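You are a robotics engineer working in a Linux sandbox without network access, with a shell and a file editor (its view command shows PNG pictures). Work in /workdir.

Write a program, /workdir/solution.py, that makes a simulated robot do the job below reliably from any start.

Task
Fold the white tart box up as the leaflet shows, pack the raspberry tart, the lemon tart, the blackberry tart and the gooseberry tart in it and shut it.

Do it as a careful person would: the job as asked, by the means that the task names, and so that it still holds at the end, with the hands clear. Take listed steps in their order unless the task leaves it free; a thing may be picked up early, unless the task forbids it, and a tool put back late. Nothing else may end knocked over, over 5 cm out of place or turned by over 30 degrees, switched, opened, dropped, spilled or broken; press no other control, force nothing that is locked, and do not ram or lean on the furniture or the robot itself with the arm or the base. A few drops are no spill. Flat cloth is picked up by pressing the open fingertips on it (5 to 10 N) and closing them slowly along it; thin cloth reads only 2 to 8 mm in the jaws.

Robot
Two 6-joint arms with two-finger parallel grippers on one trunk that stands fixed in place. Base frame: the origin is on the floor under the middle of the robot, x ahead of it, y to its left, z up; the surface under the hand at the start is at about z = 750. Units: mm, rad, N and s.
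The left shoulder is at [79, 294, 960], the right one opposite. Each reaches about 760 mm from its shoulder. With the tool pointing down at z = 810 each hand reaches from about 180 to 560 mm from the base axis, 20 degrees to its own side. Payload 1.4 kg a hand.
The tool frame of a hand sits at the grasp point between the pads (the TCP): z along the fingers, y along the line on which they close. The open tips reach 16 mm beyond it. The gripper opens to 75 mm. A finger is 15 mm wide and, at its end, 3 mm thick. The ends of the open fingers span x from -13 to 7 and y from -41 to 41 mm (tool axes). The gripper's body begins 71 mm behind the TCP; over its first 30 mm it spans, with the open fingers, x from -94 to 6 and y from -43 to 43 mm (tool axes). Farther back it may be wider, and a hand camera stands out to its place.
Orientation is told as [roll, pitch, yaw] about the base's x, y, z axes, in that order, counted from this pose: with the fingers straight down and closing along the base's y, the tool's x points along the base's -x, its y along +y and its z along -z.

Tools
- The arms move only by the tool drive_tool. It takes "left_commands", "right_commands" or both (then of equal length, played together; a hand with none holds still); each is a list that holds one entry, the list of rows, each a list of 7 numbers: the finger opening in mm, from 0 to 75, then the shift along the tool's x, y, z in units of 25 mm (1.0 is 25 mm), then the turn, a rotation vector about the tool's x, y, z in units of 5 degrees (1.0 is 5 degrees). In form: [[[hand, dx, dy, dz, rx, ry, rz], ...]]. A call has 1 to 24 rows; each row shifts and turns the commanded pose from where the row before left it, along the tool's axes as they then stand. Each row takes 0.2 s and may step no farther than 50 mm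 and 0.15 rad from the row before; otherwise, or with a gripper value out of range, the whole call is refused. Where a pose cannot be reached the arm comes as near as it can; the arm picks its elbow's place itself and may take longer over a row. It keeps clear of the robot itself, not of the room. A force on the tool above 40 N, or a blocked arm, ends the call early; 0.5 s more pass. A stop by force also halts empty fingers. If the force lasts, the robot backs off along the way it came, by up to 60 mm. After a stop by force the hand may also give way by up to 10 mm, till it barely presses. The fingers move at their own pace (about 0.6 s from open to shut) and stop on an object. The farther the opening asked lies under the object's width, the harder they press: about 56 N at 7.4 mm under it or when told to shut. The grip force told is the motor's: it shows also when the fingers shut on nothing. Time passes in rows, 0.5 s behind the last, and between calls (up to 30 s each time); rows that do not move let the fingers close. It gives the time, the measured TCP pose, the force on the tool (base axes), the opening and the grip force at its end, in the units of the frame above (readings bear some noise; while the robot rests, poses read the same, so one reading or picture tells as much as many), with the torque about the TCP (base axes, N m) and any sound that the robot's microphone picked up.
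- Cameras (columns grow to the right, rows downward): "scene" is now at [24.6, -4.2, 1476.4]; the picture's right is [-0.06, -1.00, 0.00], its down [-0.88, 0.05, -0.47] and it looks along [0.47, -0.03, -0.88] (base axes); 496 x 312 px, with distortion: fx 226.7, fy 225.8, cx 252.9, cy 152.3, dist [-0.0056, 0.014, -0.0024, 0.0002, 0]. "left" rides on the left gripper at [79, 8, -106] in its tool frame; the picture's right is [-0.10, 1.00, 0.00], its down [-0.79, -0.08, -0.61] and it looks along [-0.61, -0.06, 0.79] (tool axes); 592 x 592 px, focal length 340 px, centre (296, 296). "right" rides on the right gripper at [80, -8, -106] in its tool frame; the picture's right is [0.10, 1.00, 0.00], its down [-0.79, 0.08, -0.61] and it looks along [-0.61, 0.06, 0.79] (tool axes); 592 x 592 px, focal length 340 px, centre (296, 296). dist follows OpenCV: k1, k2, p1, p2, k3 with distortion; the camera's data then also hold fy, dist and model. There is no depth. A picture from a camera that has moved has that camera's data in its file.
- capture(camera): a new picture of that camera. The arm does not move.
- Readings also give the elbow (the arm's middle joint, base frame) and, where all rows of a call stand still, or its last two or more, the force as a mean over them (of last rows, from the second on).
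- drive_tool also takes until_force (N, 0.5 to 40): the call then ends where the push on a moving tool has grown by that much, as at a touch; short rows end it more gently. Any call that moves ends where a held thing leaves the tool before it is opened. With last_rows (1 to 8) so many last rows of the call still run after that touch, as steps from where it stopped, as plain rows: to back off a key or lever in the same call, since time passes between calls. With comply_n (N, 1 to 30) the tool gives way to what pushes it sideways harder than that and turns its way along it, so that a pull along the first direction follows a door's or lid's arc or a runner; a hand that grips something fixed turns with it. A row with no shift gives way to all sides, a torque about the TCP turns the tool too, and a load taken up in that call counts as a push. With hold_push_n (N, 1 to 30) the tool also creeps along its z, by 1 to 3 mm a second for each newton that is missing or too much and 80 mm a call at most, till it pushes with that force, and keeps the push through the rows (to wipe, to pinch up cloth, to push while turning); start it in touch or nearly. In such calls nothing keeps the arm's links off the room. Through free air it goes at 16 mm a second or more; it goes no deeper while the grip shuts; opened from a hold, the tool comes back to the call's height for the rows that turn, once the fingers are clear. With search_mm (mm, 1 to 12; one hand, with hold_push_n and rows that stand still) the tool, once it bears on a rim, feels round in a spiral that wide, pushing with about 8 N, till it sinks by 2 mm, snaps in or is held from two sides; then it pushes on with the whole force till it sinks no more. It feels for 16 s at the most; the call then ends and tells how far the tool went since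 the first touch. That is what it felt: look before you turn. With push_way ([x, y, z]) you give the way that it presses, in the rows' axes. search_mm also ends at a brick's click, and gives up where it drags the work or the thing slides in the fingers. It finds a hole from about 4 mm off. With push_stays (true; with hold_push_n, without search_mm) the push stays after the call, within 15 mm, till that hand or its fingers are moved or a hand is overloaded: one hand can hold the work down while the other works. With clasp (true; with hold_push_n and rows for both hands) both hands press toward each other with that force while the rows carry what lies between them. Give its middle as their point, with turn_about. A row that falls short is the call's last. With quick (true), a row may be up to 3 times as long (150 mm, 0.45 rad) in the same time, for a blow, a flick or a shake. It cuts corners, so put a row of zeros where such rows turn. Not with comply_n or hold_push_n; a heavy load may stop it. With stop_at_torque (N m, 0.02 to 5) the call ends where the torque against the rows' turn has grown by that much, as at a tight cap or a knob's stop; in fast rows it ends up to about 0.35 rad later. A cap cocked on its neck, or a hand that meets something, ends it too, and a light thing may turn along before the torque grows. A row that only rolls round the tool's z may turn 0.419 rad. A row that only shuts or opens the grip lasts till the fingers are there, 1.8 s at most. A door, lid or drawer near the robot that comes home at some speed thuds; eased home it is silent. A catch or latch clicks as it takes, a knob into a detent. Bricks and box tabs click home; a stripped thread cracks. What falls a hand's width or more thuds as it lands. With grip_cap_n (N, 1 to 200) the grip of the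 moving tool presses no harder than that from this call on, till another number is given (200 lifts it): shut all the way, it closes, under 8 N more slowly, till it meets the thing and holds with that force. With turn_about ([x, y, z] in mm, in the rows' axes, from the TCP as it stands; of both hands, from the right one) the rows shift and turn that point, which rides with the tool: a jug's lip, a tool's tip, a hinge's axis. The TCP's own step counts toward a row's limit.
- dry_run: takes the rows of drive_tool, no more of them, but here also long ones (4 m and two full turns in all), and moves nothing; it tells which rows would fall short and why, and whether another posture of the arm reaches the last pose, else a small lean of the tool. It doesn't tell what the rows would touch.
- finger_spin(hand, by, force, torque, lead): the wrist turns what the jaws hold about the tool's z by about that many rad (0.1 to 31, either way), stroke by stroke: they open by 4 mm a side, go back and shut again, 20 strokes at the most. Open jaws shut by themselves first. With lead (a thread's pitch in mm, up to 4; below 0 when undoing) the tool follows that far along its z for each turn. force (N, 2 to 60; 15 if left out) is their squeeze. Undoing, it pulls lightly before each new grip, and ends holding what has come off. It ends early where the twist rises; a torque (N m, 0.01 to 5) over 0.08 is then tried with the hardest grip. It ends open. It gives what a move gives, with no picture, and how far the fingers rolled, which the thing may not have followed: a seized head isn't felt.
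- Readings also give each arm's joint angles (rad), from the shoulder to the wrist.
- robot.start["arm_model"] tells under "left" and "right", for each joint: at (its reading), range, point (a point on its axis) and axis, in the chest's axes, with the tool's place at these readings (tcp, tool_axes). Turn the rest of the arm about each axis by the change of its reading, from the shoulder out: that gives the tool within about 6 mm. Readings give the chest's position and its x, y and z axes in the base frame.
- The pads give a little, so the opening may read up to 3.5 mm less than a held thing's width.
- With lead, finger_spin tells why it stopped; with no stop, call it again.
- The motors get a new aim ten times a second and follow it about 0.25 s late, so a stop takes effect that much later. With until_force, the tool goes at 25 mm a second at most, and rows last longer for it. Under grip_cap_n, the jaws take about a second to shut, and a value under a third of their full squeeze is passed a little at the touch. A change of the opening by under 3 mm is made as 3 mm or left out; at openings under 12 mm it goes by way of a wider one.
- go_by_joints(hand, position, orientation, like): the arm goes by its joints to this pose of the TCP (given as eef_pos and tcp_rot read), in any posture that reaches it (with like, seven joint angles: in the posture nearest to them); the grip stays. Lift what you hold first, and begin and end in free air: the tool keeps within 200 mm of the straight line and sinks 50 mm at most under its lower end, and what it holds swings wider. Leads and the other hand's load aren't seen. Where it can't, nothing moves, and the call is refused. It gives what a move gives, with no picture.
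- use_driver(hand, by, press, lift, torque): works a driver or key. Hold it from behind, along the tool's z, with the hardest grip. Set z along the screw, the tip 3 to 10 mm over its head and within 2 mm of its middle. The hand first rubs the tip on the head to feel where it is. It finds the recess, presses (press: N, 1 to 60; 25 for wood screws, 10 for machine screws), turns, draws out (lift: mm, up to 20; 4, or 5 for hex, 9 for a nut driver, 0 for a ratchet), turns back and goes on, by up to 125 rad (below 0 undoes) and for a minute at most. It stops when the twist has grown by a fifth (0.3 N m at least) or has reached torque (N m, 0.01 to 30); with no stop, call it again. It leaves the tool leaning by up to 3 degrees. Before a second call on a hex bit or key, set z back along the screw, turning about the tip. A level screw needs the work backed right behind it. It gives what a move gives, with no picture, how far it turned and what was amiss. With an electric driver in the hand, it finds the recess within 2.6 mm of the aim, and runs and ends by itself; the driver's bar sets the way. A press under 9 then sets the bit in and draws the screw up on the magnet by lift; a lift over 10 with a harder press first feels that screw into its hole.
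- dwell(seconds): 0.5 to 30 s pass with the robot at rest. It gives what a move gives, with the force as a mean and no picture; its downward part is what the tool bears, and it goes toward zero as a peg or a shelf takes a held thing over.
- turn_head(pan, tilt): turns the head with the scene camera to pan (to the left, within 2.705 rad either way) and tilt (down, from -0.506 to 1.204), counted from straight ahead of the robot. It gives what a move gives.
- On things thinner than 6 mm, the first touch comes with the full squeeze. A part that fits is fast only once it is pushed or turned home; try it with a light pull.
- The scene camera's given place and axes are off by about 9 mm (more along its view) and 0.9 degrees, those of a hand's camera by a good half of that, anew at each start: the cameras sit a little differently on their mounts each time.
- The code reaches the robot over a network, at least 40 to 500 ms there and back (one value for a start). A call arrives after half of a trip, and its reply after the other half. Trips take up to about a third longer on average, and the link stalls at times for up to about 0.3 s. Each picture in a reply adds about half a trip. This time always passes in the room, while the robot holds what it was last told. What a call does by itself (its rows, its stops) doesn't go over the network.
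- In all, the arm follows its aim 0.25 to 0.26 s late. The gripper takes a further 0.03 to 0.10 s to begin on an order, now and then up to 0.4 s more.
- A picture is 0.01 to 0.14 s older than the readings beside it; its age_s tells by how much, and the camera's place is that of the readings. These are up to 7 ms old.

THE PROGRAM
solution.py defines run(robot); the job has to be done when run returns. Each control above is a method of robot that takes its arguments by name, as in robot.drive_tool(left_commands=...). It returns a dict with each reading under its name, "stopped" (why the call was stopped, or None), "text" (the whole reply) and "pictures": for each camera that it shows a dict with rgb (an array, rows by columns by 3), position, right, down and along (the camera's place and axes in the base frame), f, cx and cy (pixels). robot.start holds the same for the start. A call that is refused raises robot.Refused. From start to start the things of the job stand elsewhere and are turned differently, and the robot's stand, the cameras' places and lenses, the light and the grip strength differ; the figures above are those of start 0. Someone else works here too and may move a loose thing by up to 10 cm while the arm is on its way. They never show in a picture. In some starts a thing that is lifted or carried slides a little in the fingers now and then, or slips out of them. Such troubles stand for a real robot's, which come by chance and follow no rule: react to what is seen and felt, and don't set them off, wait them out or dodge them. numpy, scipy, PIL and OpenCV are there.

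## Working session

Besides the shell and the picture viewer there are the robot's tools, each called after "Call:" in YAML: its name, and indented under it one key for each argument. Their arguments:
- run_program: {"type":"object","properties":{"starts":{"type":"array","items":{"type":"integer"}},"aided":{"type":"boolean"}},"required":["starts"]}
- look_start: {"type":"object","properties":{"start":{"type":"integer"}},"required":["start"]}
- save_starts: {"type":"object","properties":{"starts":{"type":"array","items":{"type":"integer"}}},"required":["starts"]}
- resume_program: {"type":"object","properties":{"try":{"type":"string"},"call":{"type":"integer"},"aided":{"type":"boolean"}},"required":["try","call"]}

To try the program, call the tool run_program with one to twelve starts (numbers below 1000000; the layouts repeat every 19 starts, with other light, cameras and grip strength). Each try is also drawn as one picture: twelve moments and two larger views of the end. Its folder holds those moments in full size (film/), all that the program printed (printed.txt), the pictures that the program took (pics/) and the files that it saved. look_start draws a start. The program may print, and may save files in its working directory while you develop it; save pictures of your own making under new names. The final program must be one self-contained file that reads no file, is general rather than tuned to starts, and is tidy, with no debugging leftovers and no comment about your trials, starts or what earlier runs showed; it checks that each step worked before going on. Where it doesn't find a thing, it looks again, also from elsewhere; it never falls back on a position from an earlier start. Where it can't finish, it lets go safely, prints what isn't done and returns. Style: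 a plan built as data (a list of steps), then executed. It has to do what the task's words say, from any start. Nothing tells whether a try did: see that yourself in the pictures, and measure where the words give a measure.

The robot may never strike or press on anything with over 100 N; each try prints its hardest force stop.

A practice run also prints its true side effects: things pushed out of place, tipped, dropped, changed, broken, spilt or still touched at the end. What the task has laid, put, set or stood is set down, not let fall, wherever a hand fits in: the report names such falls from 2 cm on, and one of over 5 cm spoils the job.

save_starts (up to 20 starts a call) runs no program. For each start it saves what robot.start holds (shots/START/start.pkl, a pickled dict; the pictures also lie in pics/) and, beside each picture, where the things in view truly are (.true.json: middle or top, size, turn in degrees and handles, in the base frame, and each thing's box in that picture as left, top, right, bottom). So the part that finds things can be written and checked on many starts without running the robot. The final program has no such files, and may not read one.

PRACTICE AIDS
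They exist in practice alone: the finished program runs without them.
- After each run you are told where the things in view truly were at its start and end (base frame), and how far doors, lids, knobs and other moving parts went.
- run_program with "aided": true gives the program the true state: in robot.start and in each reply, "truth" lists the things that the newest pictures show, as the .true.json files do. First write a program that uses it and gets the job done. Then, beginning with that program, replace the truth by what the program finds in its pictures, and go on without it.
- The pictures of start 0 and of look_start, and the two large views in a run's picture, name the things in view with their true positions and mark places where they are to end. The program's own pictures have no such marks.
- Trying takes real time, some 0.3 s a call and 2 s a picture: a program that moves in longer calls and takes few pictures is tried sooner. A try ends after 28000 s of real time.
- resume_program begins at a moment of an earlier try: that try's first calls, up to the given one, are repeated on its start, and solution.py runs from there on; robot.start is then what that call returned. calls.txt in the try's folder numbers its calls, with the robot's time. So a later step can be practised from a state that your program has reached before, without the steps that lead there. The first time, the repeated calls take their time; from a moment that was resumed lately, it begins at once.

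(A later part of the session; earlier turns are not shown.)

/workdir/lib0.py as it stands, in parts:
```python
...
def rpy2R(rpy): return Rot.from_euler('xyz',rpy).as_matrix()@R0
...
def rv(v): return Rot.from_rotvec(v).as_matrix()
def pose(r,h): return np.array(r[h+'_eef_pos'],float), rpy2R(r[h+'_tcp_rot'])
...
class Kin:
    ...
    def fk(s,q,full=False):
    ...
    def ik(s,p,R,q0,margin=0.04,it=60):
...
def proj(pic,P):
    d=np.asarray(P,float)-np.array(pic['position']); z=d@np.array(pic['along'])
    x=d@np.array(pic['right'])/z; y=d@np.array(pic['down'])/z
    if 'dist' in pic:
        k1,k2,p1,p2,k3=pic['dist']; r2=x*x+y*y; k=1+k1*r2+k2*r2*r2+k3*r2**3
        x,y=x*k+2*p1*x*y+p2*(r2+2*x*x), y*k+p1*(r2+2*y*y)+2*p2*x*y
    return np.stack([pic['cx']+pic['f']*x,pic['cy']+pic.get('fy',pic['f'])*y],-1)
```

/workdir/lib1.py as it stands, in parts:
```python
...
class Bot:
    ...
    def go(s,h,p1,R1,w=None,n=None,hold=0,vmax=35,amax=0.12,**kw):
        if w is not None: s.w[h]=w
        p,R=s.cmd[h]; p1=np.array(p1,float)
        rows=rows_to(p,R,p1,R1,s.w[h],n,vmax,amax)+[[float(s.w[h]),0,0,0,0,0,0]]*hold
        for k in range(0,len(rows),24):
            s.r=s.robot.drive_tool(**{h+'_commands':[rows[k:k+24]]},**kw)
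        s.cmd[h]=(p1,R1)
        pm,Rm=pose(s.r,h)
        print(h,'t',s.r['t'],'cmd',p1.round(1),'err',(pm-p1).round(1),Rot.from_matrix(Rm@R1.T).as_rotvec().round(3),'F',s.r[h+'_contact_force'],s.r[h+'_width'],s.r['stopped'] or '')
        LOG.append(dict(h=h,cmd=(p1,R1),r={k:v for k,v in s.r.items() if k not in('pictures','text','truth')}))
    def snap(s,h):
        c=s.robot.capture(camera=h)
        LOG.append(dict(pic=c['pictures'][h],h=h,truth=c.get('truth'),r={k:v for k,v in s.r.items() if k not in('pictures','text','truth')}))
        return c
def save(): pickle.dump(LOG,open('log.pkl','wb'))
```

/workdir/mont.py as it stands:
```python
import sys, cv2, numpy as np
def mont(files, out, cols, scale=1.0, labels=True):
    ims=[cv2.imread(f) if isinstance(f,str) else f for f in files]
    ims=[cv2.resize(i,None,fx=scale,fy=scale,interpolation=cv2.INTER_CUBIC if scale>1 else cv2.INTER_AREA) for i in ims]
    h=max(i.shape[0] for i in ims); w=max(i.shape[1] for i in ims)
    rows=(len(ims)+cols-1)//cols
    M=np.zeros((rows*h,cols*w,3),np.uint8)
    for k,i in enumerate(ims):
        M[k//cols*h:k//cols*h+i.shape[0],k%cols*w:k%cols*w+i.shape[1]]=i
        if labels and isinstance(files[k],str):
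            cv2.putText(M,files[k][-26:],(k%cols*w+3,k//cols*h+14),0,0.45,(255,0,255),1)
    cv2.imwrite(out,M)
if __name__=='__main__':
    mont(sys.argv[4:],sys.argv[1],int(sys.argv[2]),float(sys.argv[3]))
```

View /workdir/v/a.png

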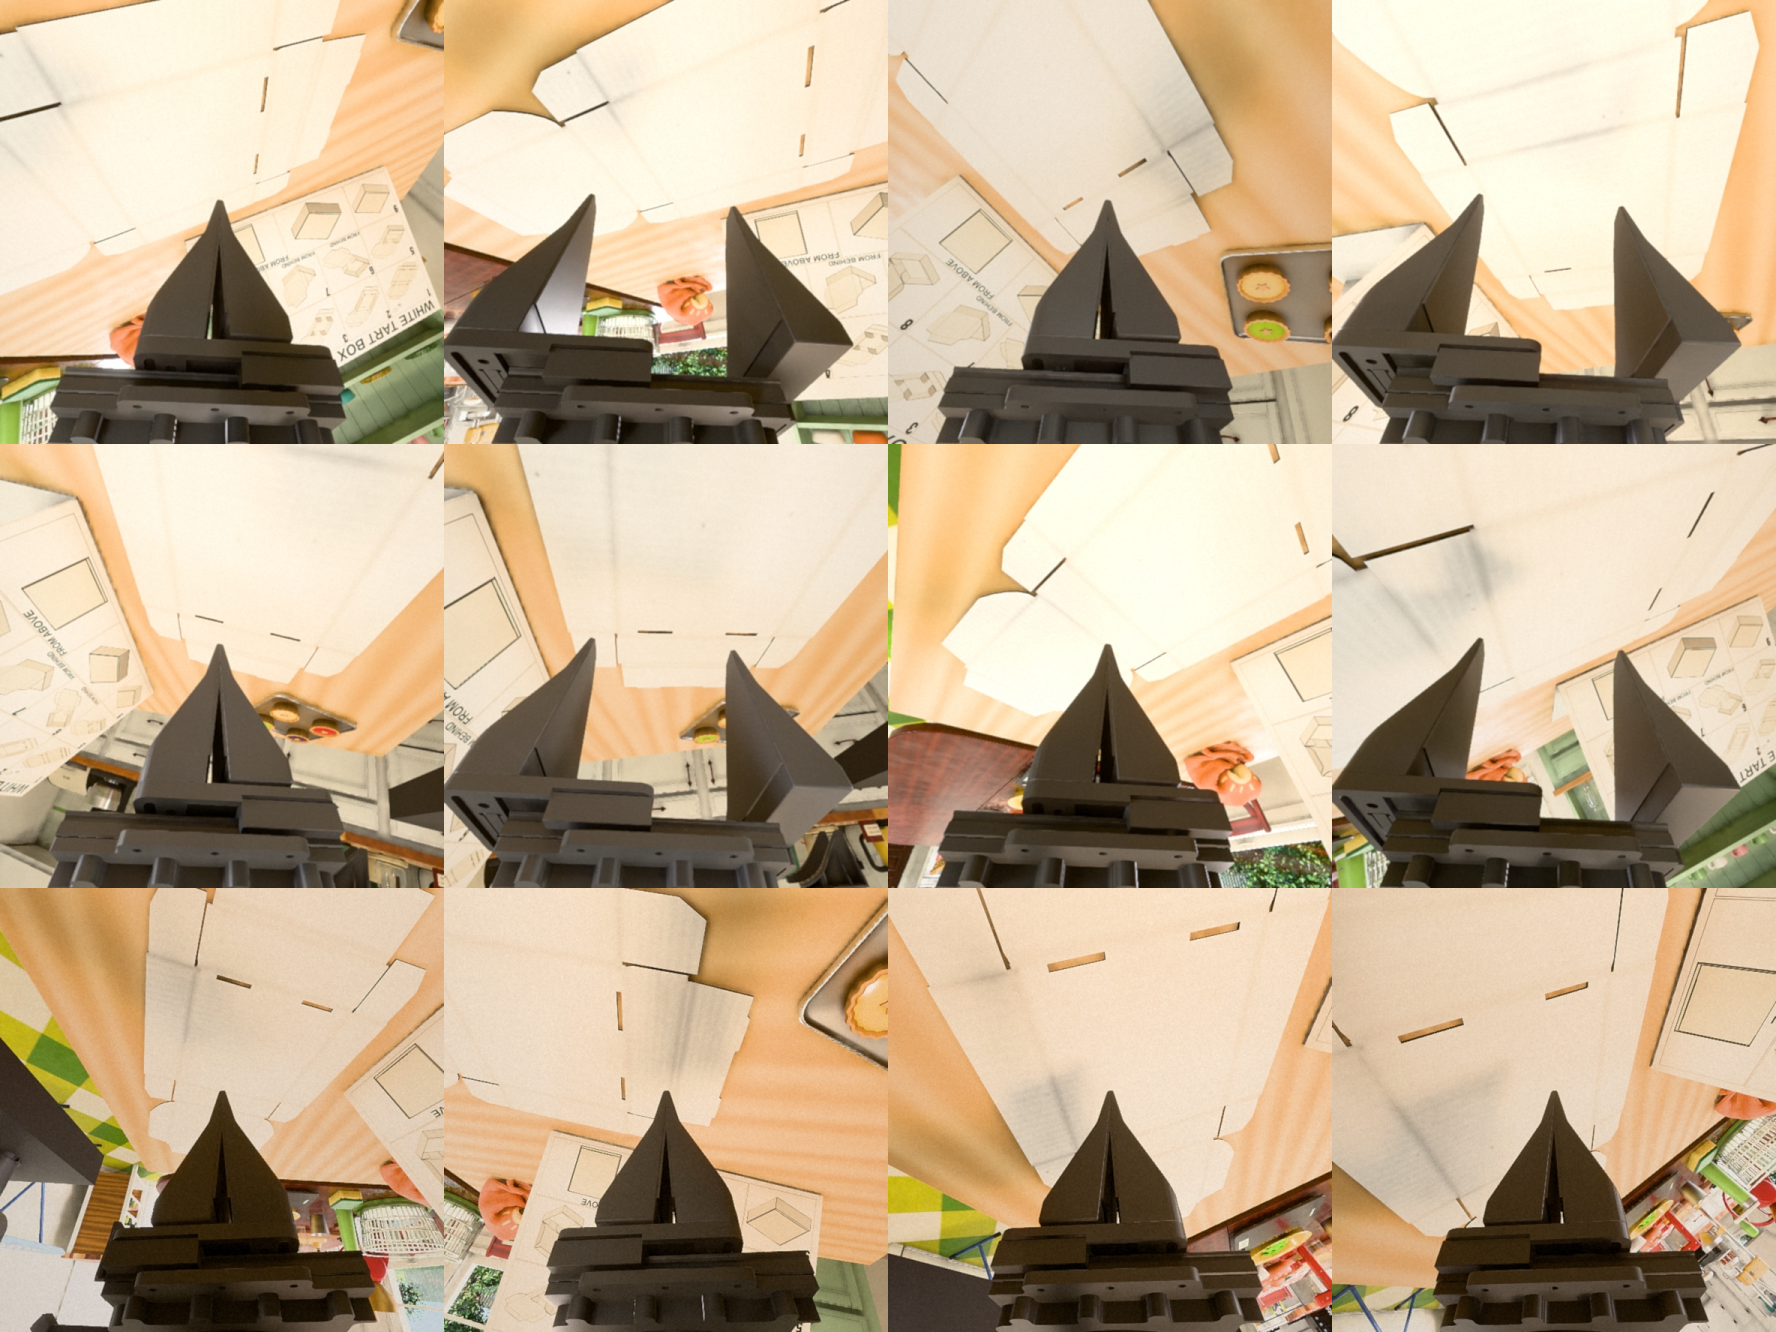

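```bash
cd /workdir; cat > vis.py <<'E'
from lib0 import *
from scipy.ndimage import map_coordinates, gaussian_filter
HALF=[(0,194),(32,194),(33,196.5),(67,196.5),(68,194),(83,194),(84,147),(134-46,147),(124,147),(134,127),(134,88),(135.6,88),(135.6,-88),(134,-88),(134,-124),(124,-143.5),(88,-143.5),(83,-144),(97,-152),(110,-167),(120,-186),(120,-292),(81.5,-310),(78,-314),(66,-355),(0,-355)]
def outline(half=None):
    H=np.array(half or HALF,float); return np.r_[H,(H*[-1,1])[::-1]]
SLOTS=[[(31,82.5),(31,87),(69,87),(69,82.5)],[(-69,82.5),(-69,87),(-31,87),(-31,82.5)]]
def samples(step=4):
    P=[];N=[]
    for poly,sg in [(outline(),1)]+[(np.array(s,float),-1) for s in SLOTS]:
        for a,b in zip(poly,np.roll(poly,-1,0)):
            L=np.linalg.norm(b-a)
            if L<8: continue
            t=(b-a)/L
            for s in np.linspace(2,L-2,max(2,int(L/step))):
                P.append(a+t*s); N.append(sg*np.array([-t[1],t[0]]))
    return np.array(P),np.array(N)
def white(rgb):
    f=cv2.GaussianBlur(rgb.astype(np.float32),(0,0),0.8)
    return np.log(f[...,2]+20)
def camRt(pic): return np.array([pic['right'],pic['down'],pic['along']]).T,np.array(pic['position'],float)
def prj(pic,R,t,P):
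    d=(P-t)@R; return np.stack([pic['cx']+pic['f']*d[:,0]/d[:,2],pic['cy']+pic['f']*d[:,1]/d[:,2]],-1),d[:,2]
def fit(pic,c,th,z=753,verbose=False):
    RB=rv([0,0,th]); P2,N2=samples()
    P=np.c_[P2,np.zeros(len(P2))]@RB.T+[c[0],c[1],z]; N=np.c_[N2,np.zeros(len(P2))]@RB.T
    W=white(pic['rgb']); dark=cv2.dilate(cv2.morphologyEx((pic['rgb'].max(2)<110).astype(np.uint8),cv2.MORPH_OPEN,np.ones((7,7))),np.ones((9,9)))
    R,t=camRt(pic); u,_,vt=np.linalg.svd(R); R=u@vt; R0_,t0=R.copy(),t.copy()
    def geo(R,t):
        uv,d=prj(pic,R,t,P); uv2,_=prj(pic,R,t,P+N*0.5); T=np.cross(N,[0,0,1]); uv3,_=prj(pic,R,t,P+T*.5)
        tt=uv3-uv; tt/=np.linalg.norm(tt,axis=1)[:,None]; n=np.c_[-tt[:,1],tt[:,0]]; n*=np.sign((n*(uv2-uv)).sum(1))[:,None]
        ok=(d>20)&(uv.min(1)>4)&(uv.max(1)<587)
        ok[ok]&=dark[uv[ok,1].astype(int),uv[ok,0].astype(int)]==0
        return uv,n,ok
    Wb=cv2.GaussianBlur(W,(0,0),3); gx=cv2.Sobel(Wb,cv2.CV_32F,1,0)/8; gy=cv2.Sobel(Wb,cv2.CV_32F,0,1)/8
    best=(-1,None)
    for a in np.arange(-.12,.121,.012):
      for b in np.arange(-.12,.121,.012):
        for g in (-.05,-.025,0,.025,.05):
            Rr=R0_@rv([a,b,g]); 
            if g==-.05: uv,n,ok=geo(R0_@rv([a,b,0]),t)
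            uv,_=prj(pic,Rr,t,P[ok]); i=np.clip(uv,0,591).astype(int)
            s=np.clip(-(gx[i[:,1],i[:,0]]*n[ok,0]+gy[i[:,1],i[:,0]]*n[ok,1]),-.02,.02).sum()
            if s>best[0]: best=(s,Rr)
    R=best[1]
    for rad in (12,10,8,6,4,3,3,2.5,2.5):
        uv,n,ok=geo(R,t); ss=np.arange(-rad-1,rad+1.01,.25)
        pts=uv[ok,None]+n[ok,None]*ss[None,:,None]
        pr=map_coordinates(W,[pts[...,1],pts[...,0]],order=1,mode='nearest')
        g=pr[:,:-8]-pr[:,8:]; k=g.argmax(1); off=ss[4:-4][k]; gm=g.max(1)
        w=np.clip(gm/0.12,0,1)*(gm>0.04)*(k>0)*(k<g.shape[1]-1)
        tgt=uv[ok]+n[ok]*off[:,None]
        for _ in range(4):
            def res(x): return ((prj(pic,R@rv(x[:3]),t+x[3:],P[ok])[0]-tgt)*n[ok]).sum(1)
            r=res(np.zeros(6)); J=np.stack([(res(np.eye(6)[j]*e)-r)/e for j,e in enumerate([1e-4]*3+[1e-2]*3)],1)
            ww=w/(1+(r/(rad/4))**2)
            Pm=np.diag([1/.1**2]*3+[1/15**2]*3)*4
            x0=np.r_[Rot.from_matrix(R0_.T@R).as_rotvec(),t-t0]
            H=J.T@(J*ww[:,None])+Pm
            x=-np.linalg.solve(H,J.T@(ww*r)+Pm@x0); R=R@rv(x[:3]); t=t+x[3:]
    inl=(np.abs(r)<1)&(w>0)
    return dict(R=R,t=t,inl=inl.sum(),n=ok.sum(),rms=np.sqrt((r[inl]**2).mean()),H=H,dR=Rot.from_matrix(R@R0_.T).as_rotvec(),dt=t-t0)
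E
cat > fitall.py <<'E'
from vis import *
import sys
out={}
for st in (0,7):
    L=pickle.load(open(f'runs/004_start{st}/log.pkl','rb')); acc=0;cnt=0
    box={0:([444,-156],166),7:([378,-173],-153)}[st]; c=box[0]; th=np.radians(box[1]-180); RB=rv([0,0,th])
    Y,X=np.meshgrid(np.arange(210,-370,-1/3),np.arange(150,-150,-1/3))
    P=(np.stack([X,Y,0*X],-1)@RB.T+[c[0],c[1],753]).reshape(-1,3)
    for i,l in enumerate(L):
        if 'pic' not in l: continue
        f=fit(l['pic'],c,th); out[st,i]=f
        if len(sys.argv)>1: print(st,i,l['h'],f['inl'],f['n'],round(f['rms'],2),np.degrees(f['dR']).round(1),f['dt'].round(1))
        if f['inl']>0.6*f['n']:
            uv,d=prj(l['pic'],f['R'],f['t'],P); uv=uv.reshape(X.shape+(2,)).astype(np.float32); d=d.reshape(X.shape)
            im=cv2.remap(l['pic']['rgb'],uv[...,0],uv[...,1],cv2.INTER_CUBIC).astype(float)
            dark=cv2.dilate(cv2.morphologyEx((l['pic']['rgb'].max(2)<110).astype(np.uint8),cv2.MORPH_OPEN,np.ones((7,7))),np.ones((9,9)))
            w=cv2.remap(1-dark.astype(np.float32),uv[...,0],uv[...,1],cv2.INTER_NEAREST)*(d>20)/np.maximum(d,20)**4*1e9
            acc=acc+im*w[...,None]; cnt=cnt+w
    M=np.ascontiguousarray((acc/np.maximum(cnt,1e-9)[...,None]).astype(np.uint8)[...,::-1])
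    cv2.imwrite(f'v/ortho{st}.png',M)
    for poly in [outline()]+[np.array(s) for s in SLOTS]:
        for x,y in poly: cv2.circle(M,(int((210-y)*3),int((150-x)*3)),2,(255,0,0),-1)
    cv2.imwrite(f'v/ortho{st}m.png',M)
pickle.dump(out,open('fits.pkl','wb'))
E
time python3 fitall.py v | head -32
```

```text
0 2 right 206 236 0.45 [ 0.7  2.7 -0.2] [ 2.3 -0.7 -3.6]
0 4 right 218 282 0.51 [ 1.2  2.8 -0.5] [ 5.   2.  -1.1]
0 6 right 216 288 0.4 [ 0.2  2.9 -0.9] [ 5.2 -1.  -2.9]
0 8 right 149 177 0.45 [-0.1  1.9 -1.7] [-1.9 -6.5 -2. ]
0 10 right 199 209 0.38 [-1.1  2.4 -1.2] [ 2.5 -6.  -4.4]
0 12 right 163 204 0.36 [ 1.5  2.7 -0.8] [ 1.7  4.  -1.9]
0 14 right 209 229 0.38 [ 0.7  2.8 -1.4] [-0.6 -3.4 -2.5]
0 16 right 114 135 0.34 [-0.1  2.8 -0.7] [  3.  -10.1  -4.8]
0 18 right 191 203 0.31 [ 0.5  2.9 -0.6] [ 0.1 -5.8 -8.2]
0 20 right 232 245 0.31 [-0.   2.5 -0.6] [ 0.2 -3.3 -7.8]
0 22 right 168 183 0.37 [ 0.4  2.8 -1.1] [-1.3 -5.6 -4.6]
0 24 right 225 274 0.4 [ 1.1  2.5 -0.3] [ 0.6 -0.2 -8.1]
0 26 right 190 242 0.33 [ 0.6  2.7 -1.3] [ 6.9 -1.6 -1.6]
0 28 right 216 239 0.39 [-0.3  2.3 -1.5] [ 0.2 -4.4 -2.4]
0 30 right 61 157 0.4 [1.8 3.7 1.4] [ 6.  -0.4  0.9]
0 32 right 222 241 0.35 [-0.7  2.6 -0.5] [ 1.9 -6.6 -6.3]
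0 35 left 249 316 0.39 [0.9 1.  1.4] [-1.3  5.9 -2.2]
0 37 left 251 299 0.37 [0.3 1.1 1. ] [-1.5  7.  -5.9]
0 39 left 258 326 0.45 [0.8 1.  1.3] [-0.5  7.3 -2.2]
0 41 left 192 197 0.49 [0.  1.  0.9] [-2.8  0.2 -5. ]
0 43 left 169 192 0.41 [0.1 0.5 1.5] [-7.3 -0.5 -3.7]
0 45 left 175 206 0.47 [0.2 1.  1.2] [-3.2  1.6 -2.2]
0 47 left 163 202 0.37 [-0.1  0.5  1.5] [-6.2  2.9 -4.7]
0 49 left 147 323 0.45 [3.9 1.5 0.1] [ 4.7  3.6 10.5]
0 51 left 193 228 0.35 [0.7 0.9 1.2] [ 1.1  7.8 -4.8]
0 53 left 103 330 0.48 [4.  1.  0.7] [1.2 4.1 8.4]
0 55 left 149 171 0.45 [-0.3  0.6  1. ] [-4.   1.2 -5.8]
0 57 left 217 248 0.41 [-0.   0.7  1.1] [-6.  -0.4 -5.3]
0 59 left 166 176 0.35 [0.5 1.  1.1] [ 2.3  9.7 -5. ]
0 61 left 236 281 0.41 [0.2 0.7 1. ] [-4.   4.4 -8.3]
0 63 left 208 243 0.49 [-0.1  1.   0.7] [-7.4  0.8 -5. ]
0 65 left 99 250 0.46 [ 2.5 -1.3  1.7] [-20.9   2.5  -2.6]
real	0m16.701s
user	0m22.488s
sys	0m1.143s
```

View /workdir/v/ortho7m.png

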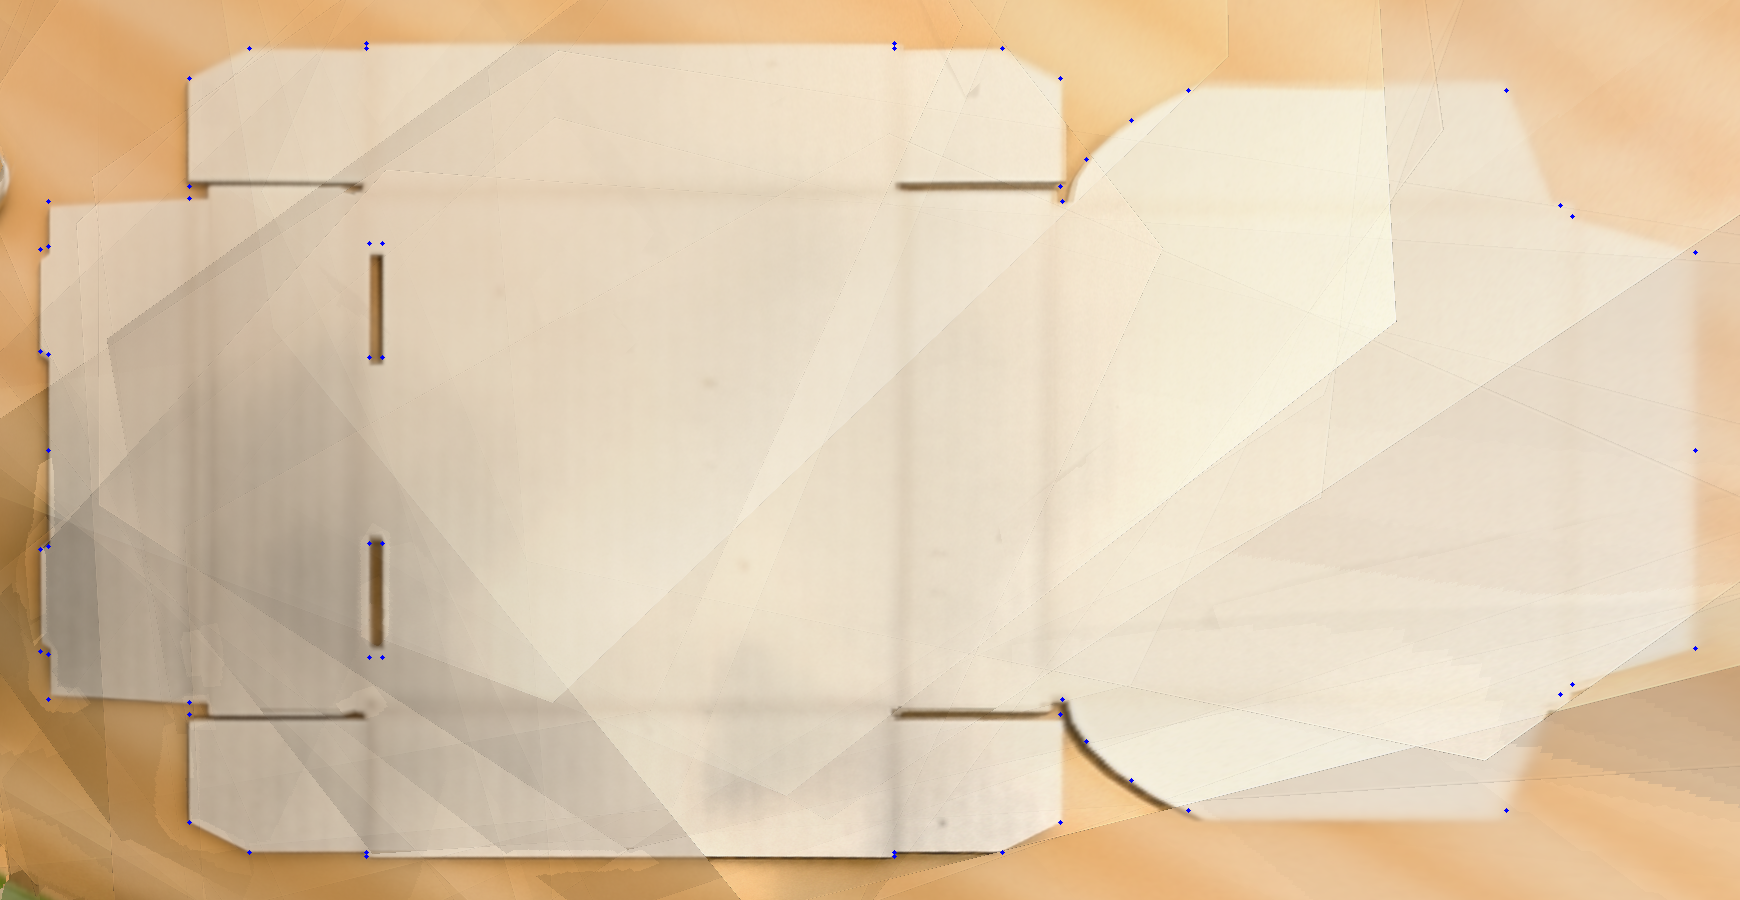

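```bash
cd /workdir; python3 - <<'E'
import re
s=open('vis.py').read()
s=re.sub(r"HALF=.*","HALF=[(0,193.6),(30.5,193.6),(32.5,196.4),(62,196.4),(64,193.6),(81.3,193.6),(84,147.3),(84,140.7),(89.5,140.7),(89.5,147.2),(124,147.2),(134,127),(134,88),(135.6,88),(135.6,-88),(134,-88),(134,-124),(124,-144.3),(89.5,-144.3),(82.5,-144.3),(82.5,-146.5),(90,-148.5),(97,-153),(110,-167),(123,-191),(123,-292),(83,-308),(81.5,-314),(76,-314),(66.5,-355),(0,-355)]",s)
s=re.sub(r"SLOTS=.*","SLOTS=[[(29,82.5),(29,86.7),(65,86.7),(65,82.5)],[(-65,82.5),(-65,86.7),(-29,86.7),(-29,82.5)]]",s)
open('vis.py','w').write(s)
E
python3 fitall.py; python3 - <<'E'
import cv2,numpy as np
a=cv2.imread('/workdir/v/ortho0m.png'); 
cv2.imwrite('/workdir/v/a.png',np.hstack([cv2.resize(a[:450,1000:],None,fx=1.5,fy=1.5),cv2.resize(a[:450,:400],None,fx=1.5,fy=1.5)]))
E
cat > errfit.py <<'E'
from vis import *
from scipy.optimize import least_squares
F=pickle.load(open('fits.pkl','rb'))
np.set_printoptions(linewidth=200,suppress=True)
def grav(K,q):
    p,R,pts,axs=K.fk(q,True)
    coms=[(pts[1]+pts[2])/2,(pts[2]+pts[3])/2,pts[4],pts[5]+R@[0,0,45]]; ms=[1.5,1.0,0.8,0.75]; first=[1,2,3,5]
    return np.array([sum(m*9.81e-3*np.dot(np.cross(c-pts[j],[0,0,-1]),axs[j]) for c,m,f in zip(coms,ms,first) if f>=j) for j in range(6)])
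for st in (0,7):
  L=pickle.load(open(f'runs/004_start{st}/log.pkl','rb')); s=pickle.load(open(f'shots/{st}/start.pkl','rb'))
  for h in('left','right'):
    K=Kin(s,h); D=[]
    for (a,i),f in F.items():
        l=L[i] if a==st else None
        if l and l['h']==h and f['inl']>0.75*f['n']:
            q=np.array(l['r'][h+'_joint angles'])[K.idx]; pm,Rm=pose(l['r'],h); Rc,tc=camRt(l['pic'])
            q,_=K.ik(pm,Rm,q,margin=0)
            qc,_=K.ik(*L[i-1]['cmd'],q,margin=0)
            D.append((q,Rm.T@Rc,Rm.T@(tc-pm),f,grav(K,q),np.clip((qc-q)/0.003,-1,1)))
    for mode in('off','off+sag','off+sag+bl'):
        def res(x,prior=True):
            o=[];E=[]
            for q,Rtc,ttc,f,g,sg in D:
                p,R=K.fk(q+x[:6]+('sag' in mode)*x[15:21]*g+('bl' in mode)*x[21:27]*sg)
                Rb=rv([0,0,x[14]]); cb=np.array([400,-160,0])
                Rc=Rb@R@Rtc@rv(x[6:9]); tc=Rb@(p+R@(ttc+x[9:12])-cb)+cb+[x[12],x[13],0]
                e=np.r_[Rot.from_matrix(f['R'].T@Rc).as_rotvec(),tc-f['t']]
                C=np.linalg.inv(f['H'])*4+np.diag([.003**2]*3+[.7**2]*3)
                o.append(np.linalg.solve(np.linalg.cholesky(C),e))
                tip=Rtc.T@([0,0,16]-ttc); E.append(np.r_[np.degrees(e[:3]),tc+Rc@tip-f['t']-f['R']@tip])
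            if not prior: return np.array(E)
            return np.r_[np.concatenate(o),x/np.r_[[.04]*6,[.01]*3,[4]*3,.5,.5,.005,[.003,.003,.003,.03,.03,.03],[.01]*6]]
        x=least_squares(res,np.zeros(27),x_scale=np.r_[[.01]*9,[1]*5,[.01]*13]).x
        print(st,h,len(D),mode,'rms',np.sqrt((res(x,False)**2).mean(0)).round(2),'\n    off',np.degrees(x[:6]).round(1),'cam',np.degrees(x[6:9]).round(1),x[9:12].round(1),'sag',np.degrees(x[15:21]).round(2),'bl',np.degrees(x[21:]).round(2))
E
python3 errfit.py
```

```text
0 left 13 off rms [0.14 0.2  0.1  0.91 0.8  1.08] 
    off [-0.3  0.1  0.6 -0.1 -0.   0.9] cam [ 0.2 -0.2 -0.2] [ 4.9 -0.   0.3] sag [0. 0. 0. 0. 0. 0.] bl [0. 0. 0. 0. 0. 0.]
0 left 13 off+sag rms [0.1  0.15 0.12 0.93 0.76 1.03] 
    off [-0.3 -0.2 -0.5 -0.1  0.   0.8] cam [ 0.1 -0.2 -0.2] [5.  0.1 1.9] sag [-0.    0.01  0.18  0.33  1.    0.  ] bl [0. 0. 0. 0. 0. 0.]
0 left 13 off+sag+bl rms [0.1  0.14 0.09 0.89 0.76 0.92] 
    off [-0.3 -0.4 -0.5 -0.2  0.1  0.8] cam [ 0.2 -0.3 -0.3] [5.2 0.1 1.8] sag [0.   0.03 0.18 0.41 0.31 0.  ] bl [-0.05 -0.02  0.06 -0.   -0.1  -0.04]
0 right 15 off rms [0.16 0.27 0.18 1.37 1.83 1.57] 
    off [-1.3  0.6 -0.8  2.5 -1.4  0.4] cam [ 0.3  0.  -0.1] [1.2 1.3 4.7] sag [0. 0. 0. 0. 0. 0.] bl [0. 0. 0. 0. 0. 0.]
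0 right 15 off+sag rms [0.31 0.21 0.2  0.9  1.93 1.27] 
    off [-1.3  1.7 -1.8  2.4 -1.4  0.4] cam [ 0.3  0.1 -0. ] [1.6 1.2 4.6] sag [ 0.   -0.07  0.08  0.24 -0.89  0.  ] bl [0. 0. 0. 0. 0. 0.]
0 right 15 off+sag+bl rms [0.3  0.21 0.19 0.92 1.71 1.19] 
    off [-1.3  1.8 -1.9  2.3 -1.4  0.4] cam [ 0.3  0.1 -0. ] [1.6 1.3 4.3] sag [-0.   -0.09  0.09  0.22 -1.06  0.  ] bl [-0.19 -0.03 -0.06 -0.02 -0.1  -0.22]
7 left 16 off rms [0.17 0.22 0.15 1.23 0.97 1.23] 
    off [ 0.8  0.1  0.5 -1.9  0.9 -0.9] cam [-0.2  0.1  0.1] [-4.1  1.5  4.7] sag [0. 0. 0. 0. 0. 0.] bl [0. 0. 0. 0. 0. 0.]
7 left 16 off+sag rms [0.16 0.18 0.15 1.13 1.   1.  ] 
    off [ 0.9 -1.1  0.6 -2.   0.8 -0.8] cam [-0.3  0.1  0.1] [-4.   1.3  7.1] sag [-0.    0.07 -0.01  0.62  0.86  0.  ] bl [0. 0. 0. 0. 0. 0.]
7 left 16 off+sag+bl rms [0.16 0.15 0.15 1.05 0.94 0.97] 
    off [ 0.9 -1.1  0.5 -2.   0.8 -0.9] cam [-0.3  0.1  0.1] [-4.   1.4  6.8] sag [0.   0.08 0.01 0.57 0.19 0.  ] bl [-0.13 -0.04 -0.03 -0.04 -0.13 -0.05]
7 right 16 off rms [0.26 0.31 0.11 1.58 1.17 1.29] 
    off [ 0.7 -0.7  1.3 -3.   0.7 -2. ] cam [-0.  -0.  -0.1] [ 0.2  0.6 -2.2] sag [0. 0. 0. 0. 0. 0.] bl [0. 0. 0. 0. 0. 0.]
7 right 16 off+sag rms [0.25 0.33 0.09 1.13 1.09 0.96] 
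    off [ 0.8 -2.2  1.  -2.8  0.7 -1.9] cam [ 0.  -0.1 -0.3] [-0.1  0.5 -1. ] sag [ 0.    0.15  0.11  0.27  1.06 -0.  ] bl [0. 0. 0. 0. 0. 0.]
7 right 16 off+sag+bl rms [0.25 0.23 0.13 1.14 0.99 0.91] 
    off [ 0.7 -2.3  1.2 -3.   0.7 -1.8] cam [ 0.1 -0.1 -0.2] [-0.3  0.6 -1. ] sag [ 0.    0.15  0.09  0.38  0.59 -0.  ] bl [-0.08 -0.03 -0.02  0.05 -0.12 -0.11]
```

View /workdir/v/a.png

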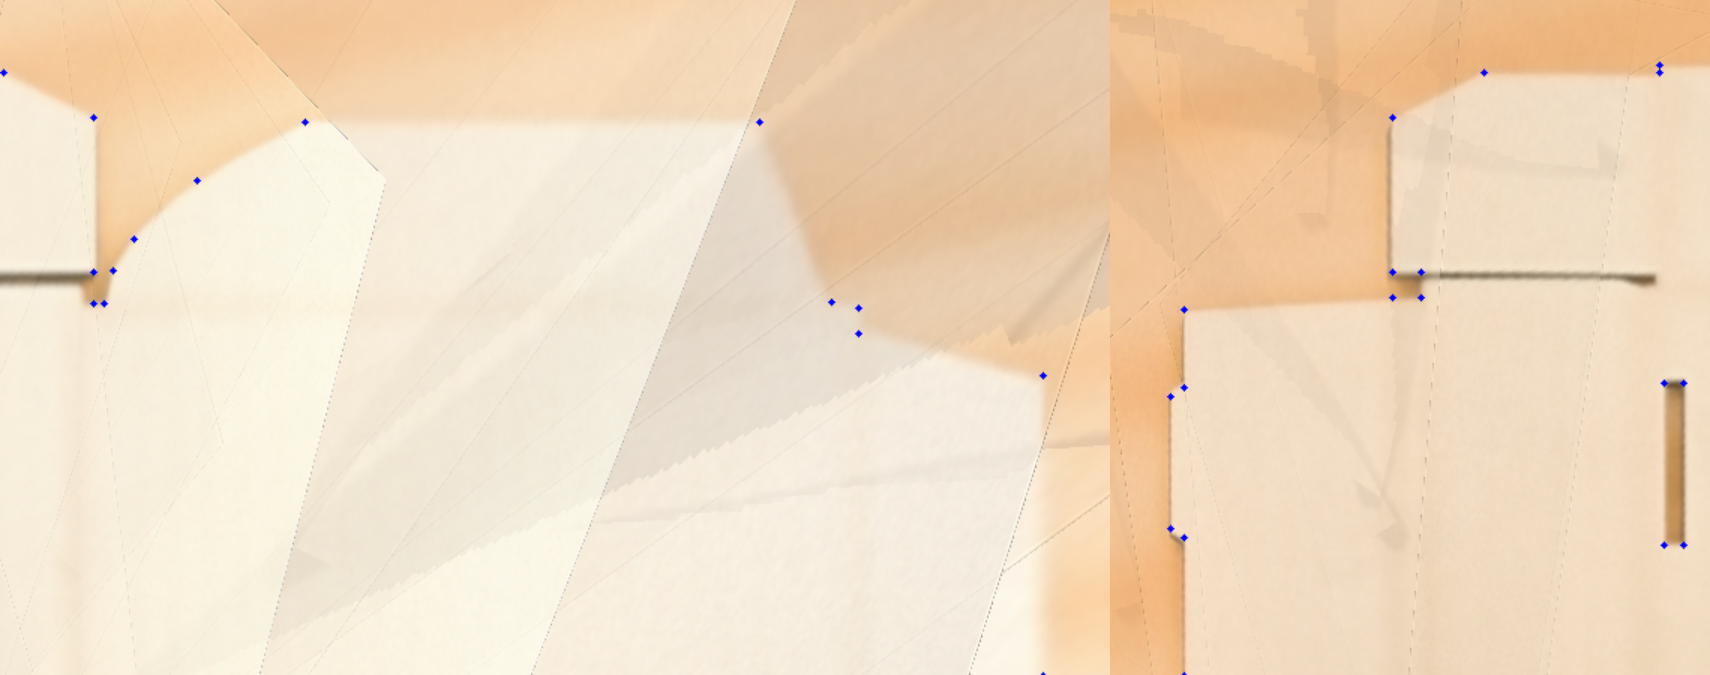

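```bash
cd /workdir
sed -i "s/^        print(h,'t',s.r/        say(h,'t',s.r/" lib1.py
cat >> lib1.py <<'E'
def say(*a):
    with open('log.txt','a') as f: print(*a,file=f)
E
cat lib0.py lib1.py > solution.py; cat >> solution.py <<'E'
def run(robot):
    b=Bot(robot)
    b.go('left',[330,300,900],rpy2R([0,0,-1.2]))
    b.go('right',[400,-100,860],rpy2R([0,0,0]),75)
    R=rpy2R([0,-0.95,-np.pi/2])
    cam=np.array([415,130,900])
    b.go('left',cam-R@[79,8,-106]+[0,0,90],R,0)
    b.snap('left')
    R=rpy2R([0,-1.2,-np.pi/2])
    b.go('left',np.array([415,150,880])-R@[79,8,-106],R,0)
    b.snap('left')
    b.go('right',[400,-80,860],rpy2R([0,0,0]),0,hold=4); b.snap('left')
    b.go('right',[420,-100,860],rpy2R([0,0,np.pi/2]),0); b.snap('left')
    b.go('right',[420,-100,860],rpy2R([0,0,np.pi/2]),75,hold=4); b.snap('left')
    b.go('right',[420,-50,860],rpy2R([0,0,-1.3]),75,hold=4); b.snap('left')
    save()
E
```

```text
(no output)
```

Call:
run_program:
  starts: [0]

```text
start 0: the program ran to its end; ended at 22 s after 15 calls; force stops 0; side effects: none; picture: runs/005_start0/film.png
truly, at the start (base frame, mm): white tart box middle [444.0, -156.0, 751.0], turned 166.0 degrees; raspberry tart middle [341.0, 183.0, 763.0], turned -32.0 degrees; white tart box inside top [444.0, -158.0, 753.0], turned 166.0 degrees; lemon tart middle [415.0, 138.0, 763.0], turned -32.0 degrees; blackberry tart middle [386.0, 256.0, 763.0], turned -32.0 degrees; gooseberry tart middle [460.0, 211.0, 763.0], turned -32.0 degrees; white tart box right side middle [336.0, -129.0, 751.0], turned to 0.0 degrees (shut 90.0, open 0.0); small baking sheet middle [401.0, 197.0, 755.0], turned -32.0 degrees; white tart box right front ear middle [365.0, -16.0, 751.0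], turned to -0.0 degrees (shut 90.0, open 0.0); white tart box right back ear middle [309.0, -242.0, 751.0], turned to 0.0 degrees (shut 90.0, open 0.0); white tart box front wall middle [472.0, -44.0, 751.0], turned to -0.0 degrees (shut 90.0, open 0.0); white tart box wall top middle [479.0, -17.0, 751.0], turned to -0.0 degrees (shut 90.0, open 0.0); white tart box inner wall middle [486.0, 10.0, 751.0], turned to 0.0 degrees (shut 90.0, open 0.0); white tart box back wall middle [416.0, -269.0, 751.0], turned to -0.0 degrees (shut 90.0, open 0.0); white tart box left side middle [552.0, -183.0, 751.0], turned to 0.0 degrees (shut 90.0, open 0.0); white tart box left front ear middle [580.0, -69.0, 751.0], turned to -0.0 degrees (shut 90.0, open 0.0)
truly, at the end (base frame, mm): white tart box middle [444.0, -156.0, 751.0], turned 166.0 degrees; raspberry tart middle [341.0, 183.0, 763.0], turned -32.0 degrees; white tart box inside top [444.0, -158.0, 753.0], turned 166.0 degrees; lemon tart middle [415.0, 138.0, 763.0], turned -32.0 degrees; blackberry tart middle [386.0, 256.0, 763.0], turned -32.0 degrees; gooseberry tart middle [460.0, 211.0, 763.0], turned -32.0 degrees; white tart box front wall middle [472.0, -44.0, 751.0], turned to -0.0 degrees (shut 90.0, open 0.0); white tart box right front ear middle [365.0, -16.0, 751.0], turned to -0.0 degrees (shut 90.0, open 0.0); white tart box wall top middle [479.0, -17.0, 751.0], turned to -0.0 degrees (shut 90.0, open 0.0); white tart box inner wall middle [486.0, 10.0, 751.0], turned to 0.0 degrees (shut 90.0, open 0.0); white tart box right side middle [336.0, -129.0, 751.0], turned to 0.0 degrees (shut 90.0, open 0.0); white tart box left front ear middle [580.0, -69.0, 751.0], turned to -0.0 degrees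 (shut 90.0, open 0.0); white tart box left side middle [552.0, -183.0, 751.0], turned to 0.0 degrees (shut 90.0, open 0.0); white tart box back wall middle [416.0, -269.0, 751.0], turned to -0.0 degrees (shut 90.0, open 0.0); small baking sheet middle [401.0, 197.0, 755.0], turned -32.0 degrees; white tart box right back ear middle [309.0, -242.0, 751.0], turned to 0.0 degrees (shut 90.0, open 0.0)
truly, parts that move: white tart box right side turns from 90 (shut) to 0 (open) degrees: 0 at the start, 0 to 0 on the way, 0 at the end; white tart box right front ear turns from 90 (shut) to 0 (open) degrees: -0 at the start, -0 to -0 on the way, -0 at the end; white tart box right back ear turns from 90 (shut) to 0 (open) degrees: 0 at the start, 0 to 0 on the way, 0 at the end; white tart box front wall turns from 90 (shut) to 0 (open) degrees: -0 at the start, -0 to -0 on the way, -0 at the end; white tart box wall top turns from 90 (shut) to 0 (open) degrees: -0 at the start, -0 to -0 on the way, -0 at the end; white tart box inner wall turns from 90 (shut) to 0 (open) degrees: 0 at the start, 0 to 0 on the way, 0 at the end; white tart box back wall turns from 90 (shut) to 0 (open) degrees: -0 at the start, -0 to -0 on the way, -0 at the end; white tart box left side turns from 90 (shut) to 0 (open) degrees: 0 at the start, 0 to 0 on the way, 0 at the end
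```

```bash
cd /workdir; cut -c1-150 runs/005_start0/log.txt; python3 - <<'E'
from lib0 import *
from mont import mont
L=pickle.load(open('runs/005_start0/log.pkl','rb'))
ims=[np.ascontiguousarray(l['pic']['rgb'][::-1,::-1,::-1]) for l in L if 'pic' in l]
ims=[(255*(i/255.)**0.6).astype(np.uint8) for i in ims]
mont(ims,'v/a.png',3,1)
E
```

```text
left t 2.6 cmd [330. 300. 900.] err [-5.2 -2.8  1.4] [0.004 0.014 0.034] F [4.3, -1.5, 0.8] 74.9 
right t 4.0 cmd [ 400. -100.  860.] err [-5.  -2.1  1.8] [-0.012  0.007 -0.007] F [-6.5, -3.1, -0.8] 74.9 
left t 6.5 cmd [407.   -2.2 992.6] err [ 0.3  5.9 -1.7] [ 0.025 -0.003  0.005] F [-1.5, 1.4, 0.6] 0.0 
left t 7.8 cmd [407.   22.6 915.2] err [-2.9  4.5 -3.7] [0.042 0.025 0.015] F [-0.7, 1.2, 1.6] 0.0 
right t 9.4 cmd [400. -80. 860.] err [ 0.8 -0.7  1.1] [-0.002 -0.011  0.009] F [-2.2, -2.2, 0.5] 0.0 
right t 12.9 cmd [ 420. -100.  860.] err [-0.7 -2.6 -1.2] [-0.014  0.009 -0.032] F [7.0, 3.2, -0.1] 0.0 
right t 15.0 cmd [ 420. -100.  860.] err [ 0.  -2.5 -1. ] [-0.012  0.005 -0.009] F [2.0, 2.1, -0.9] 74.9 
right t 22.0 cmd [420. -50. 860.] err [-1.7 -2.  -2.3] [-0.008  0.01   0.015] F [3.4, 1.0, -1.5] 74.9 
```

View /workdir/v/a.png

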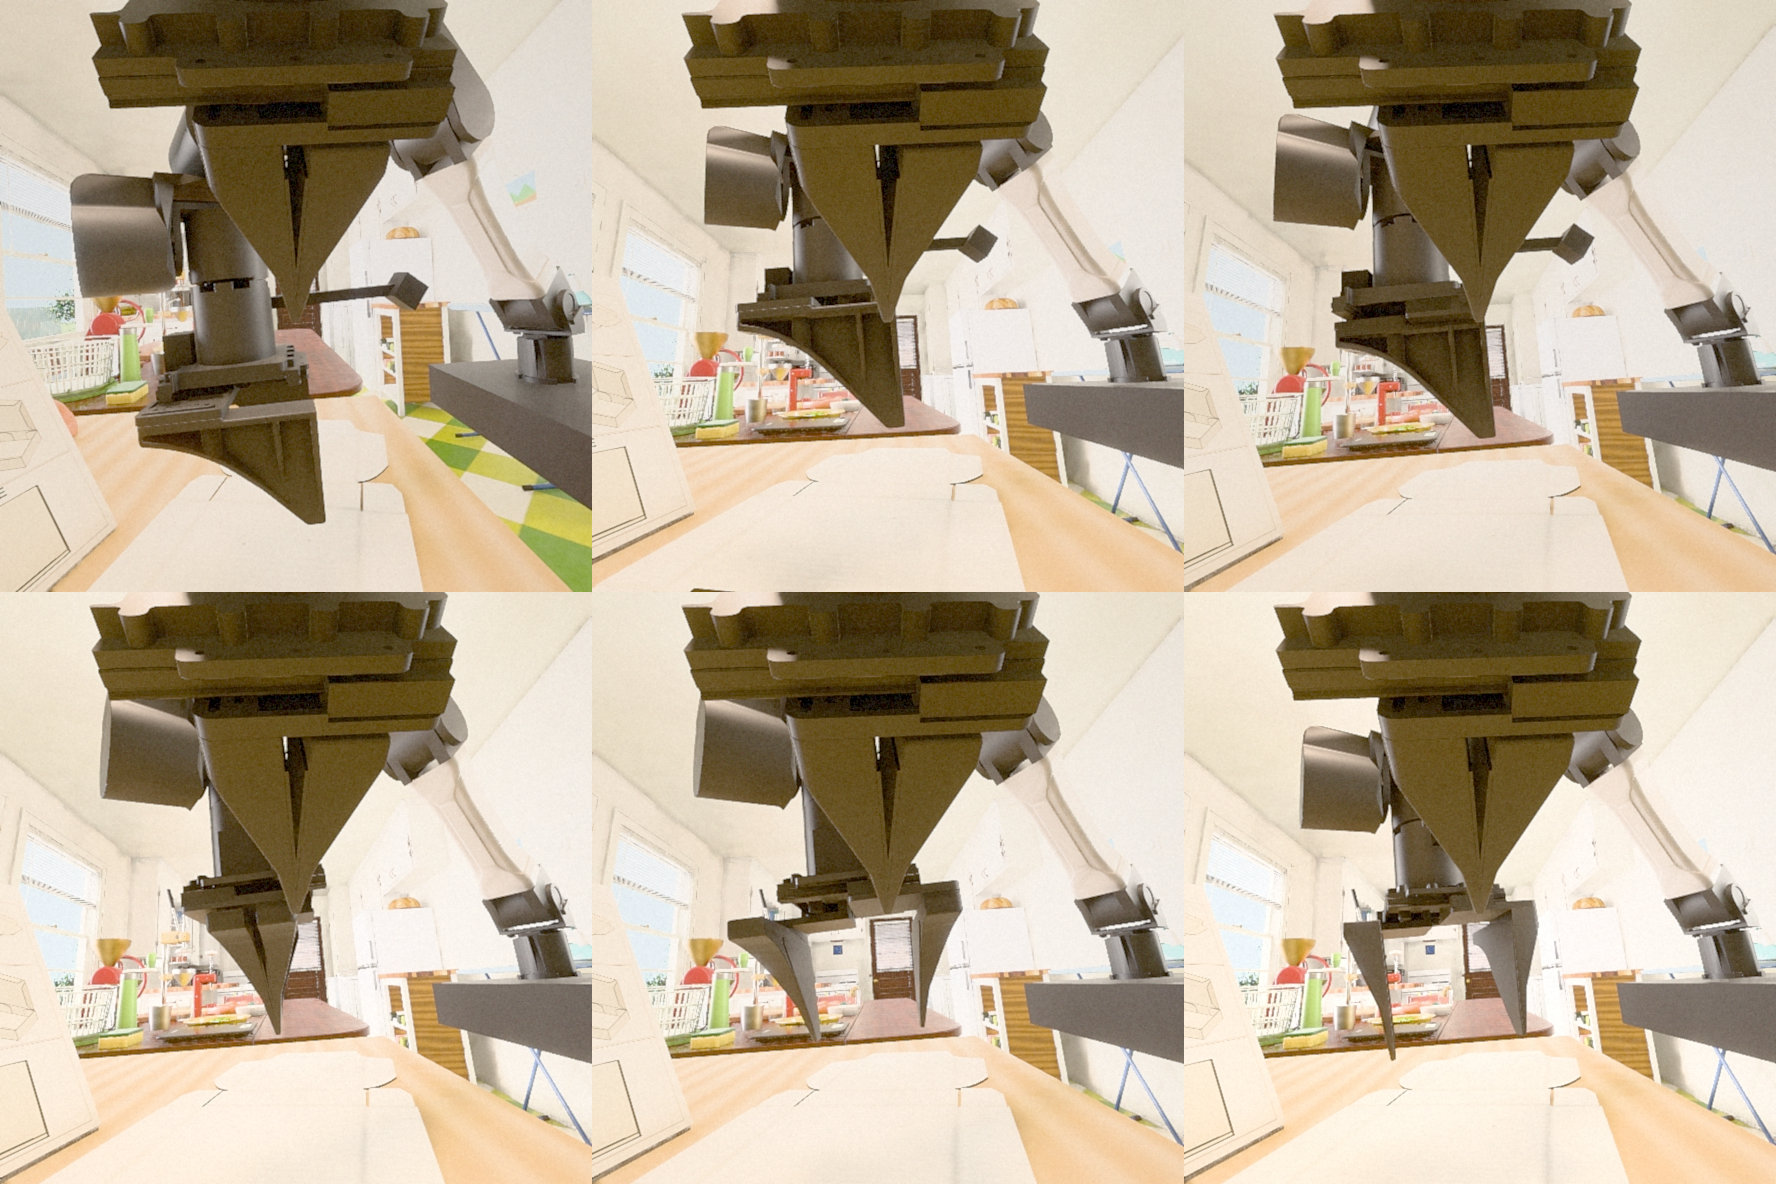

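```bash
cd /workdir; python3 - <<'E'
from lib0 import *
from mont import mont
L=[l for l in pickle.load(open('runs/005_start0/log.pkl','rb')) if 'pic' in l]
out=[]
for k,ax,off in((0,0,37.5),(2,0,0),(5,1,5),(3,1,0)):
    l=L[k]; p,R=pose(l['r'],'right')
    A,Z=np.meshgrid(np.arange(-130,110,.4) if ax==0 else np.arange(-90,90,.4),np.arange(-200,50,.4))
    P=np.zeros(A.shape+(3,)); P[...,ax]=A; P[...,2]=Z; P[...,1-ax]=off
    uv=proj(l['pic'],P@R.T+p).astype(np.float32)
    im=cv2.remap(l['pic']['rgb'],uv[...,0],uv[...,1],cv2.INTER_CUBIC)[...,::-1]
    im=np.ascontiguousarray((255*(im/255.)**0.6).astype(np.uint8))
    im[::25,:]=im[::25,:]*0.7+[70,0,0]; im[:,::25]=im[:,::25]*.7+[70,0,0]
    out.append(im)
cv2.imwrite('v/a.png',np.hstack(out))
E
```

```text
(no output)
```

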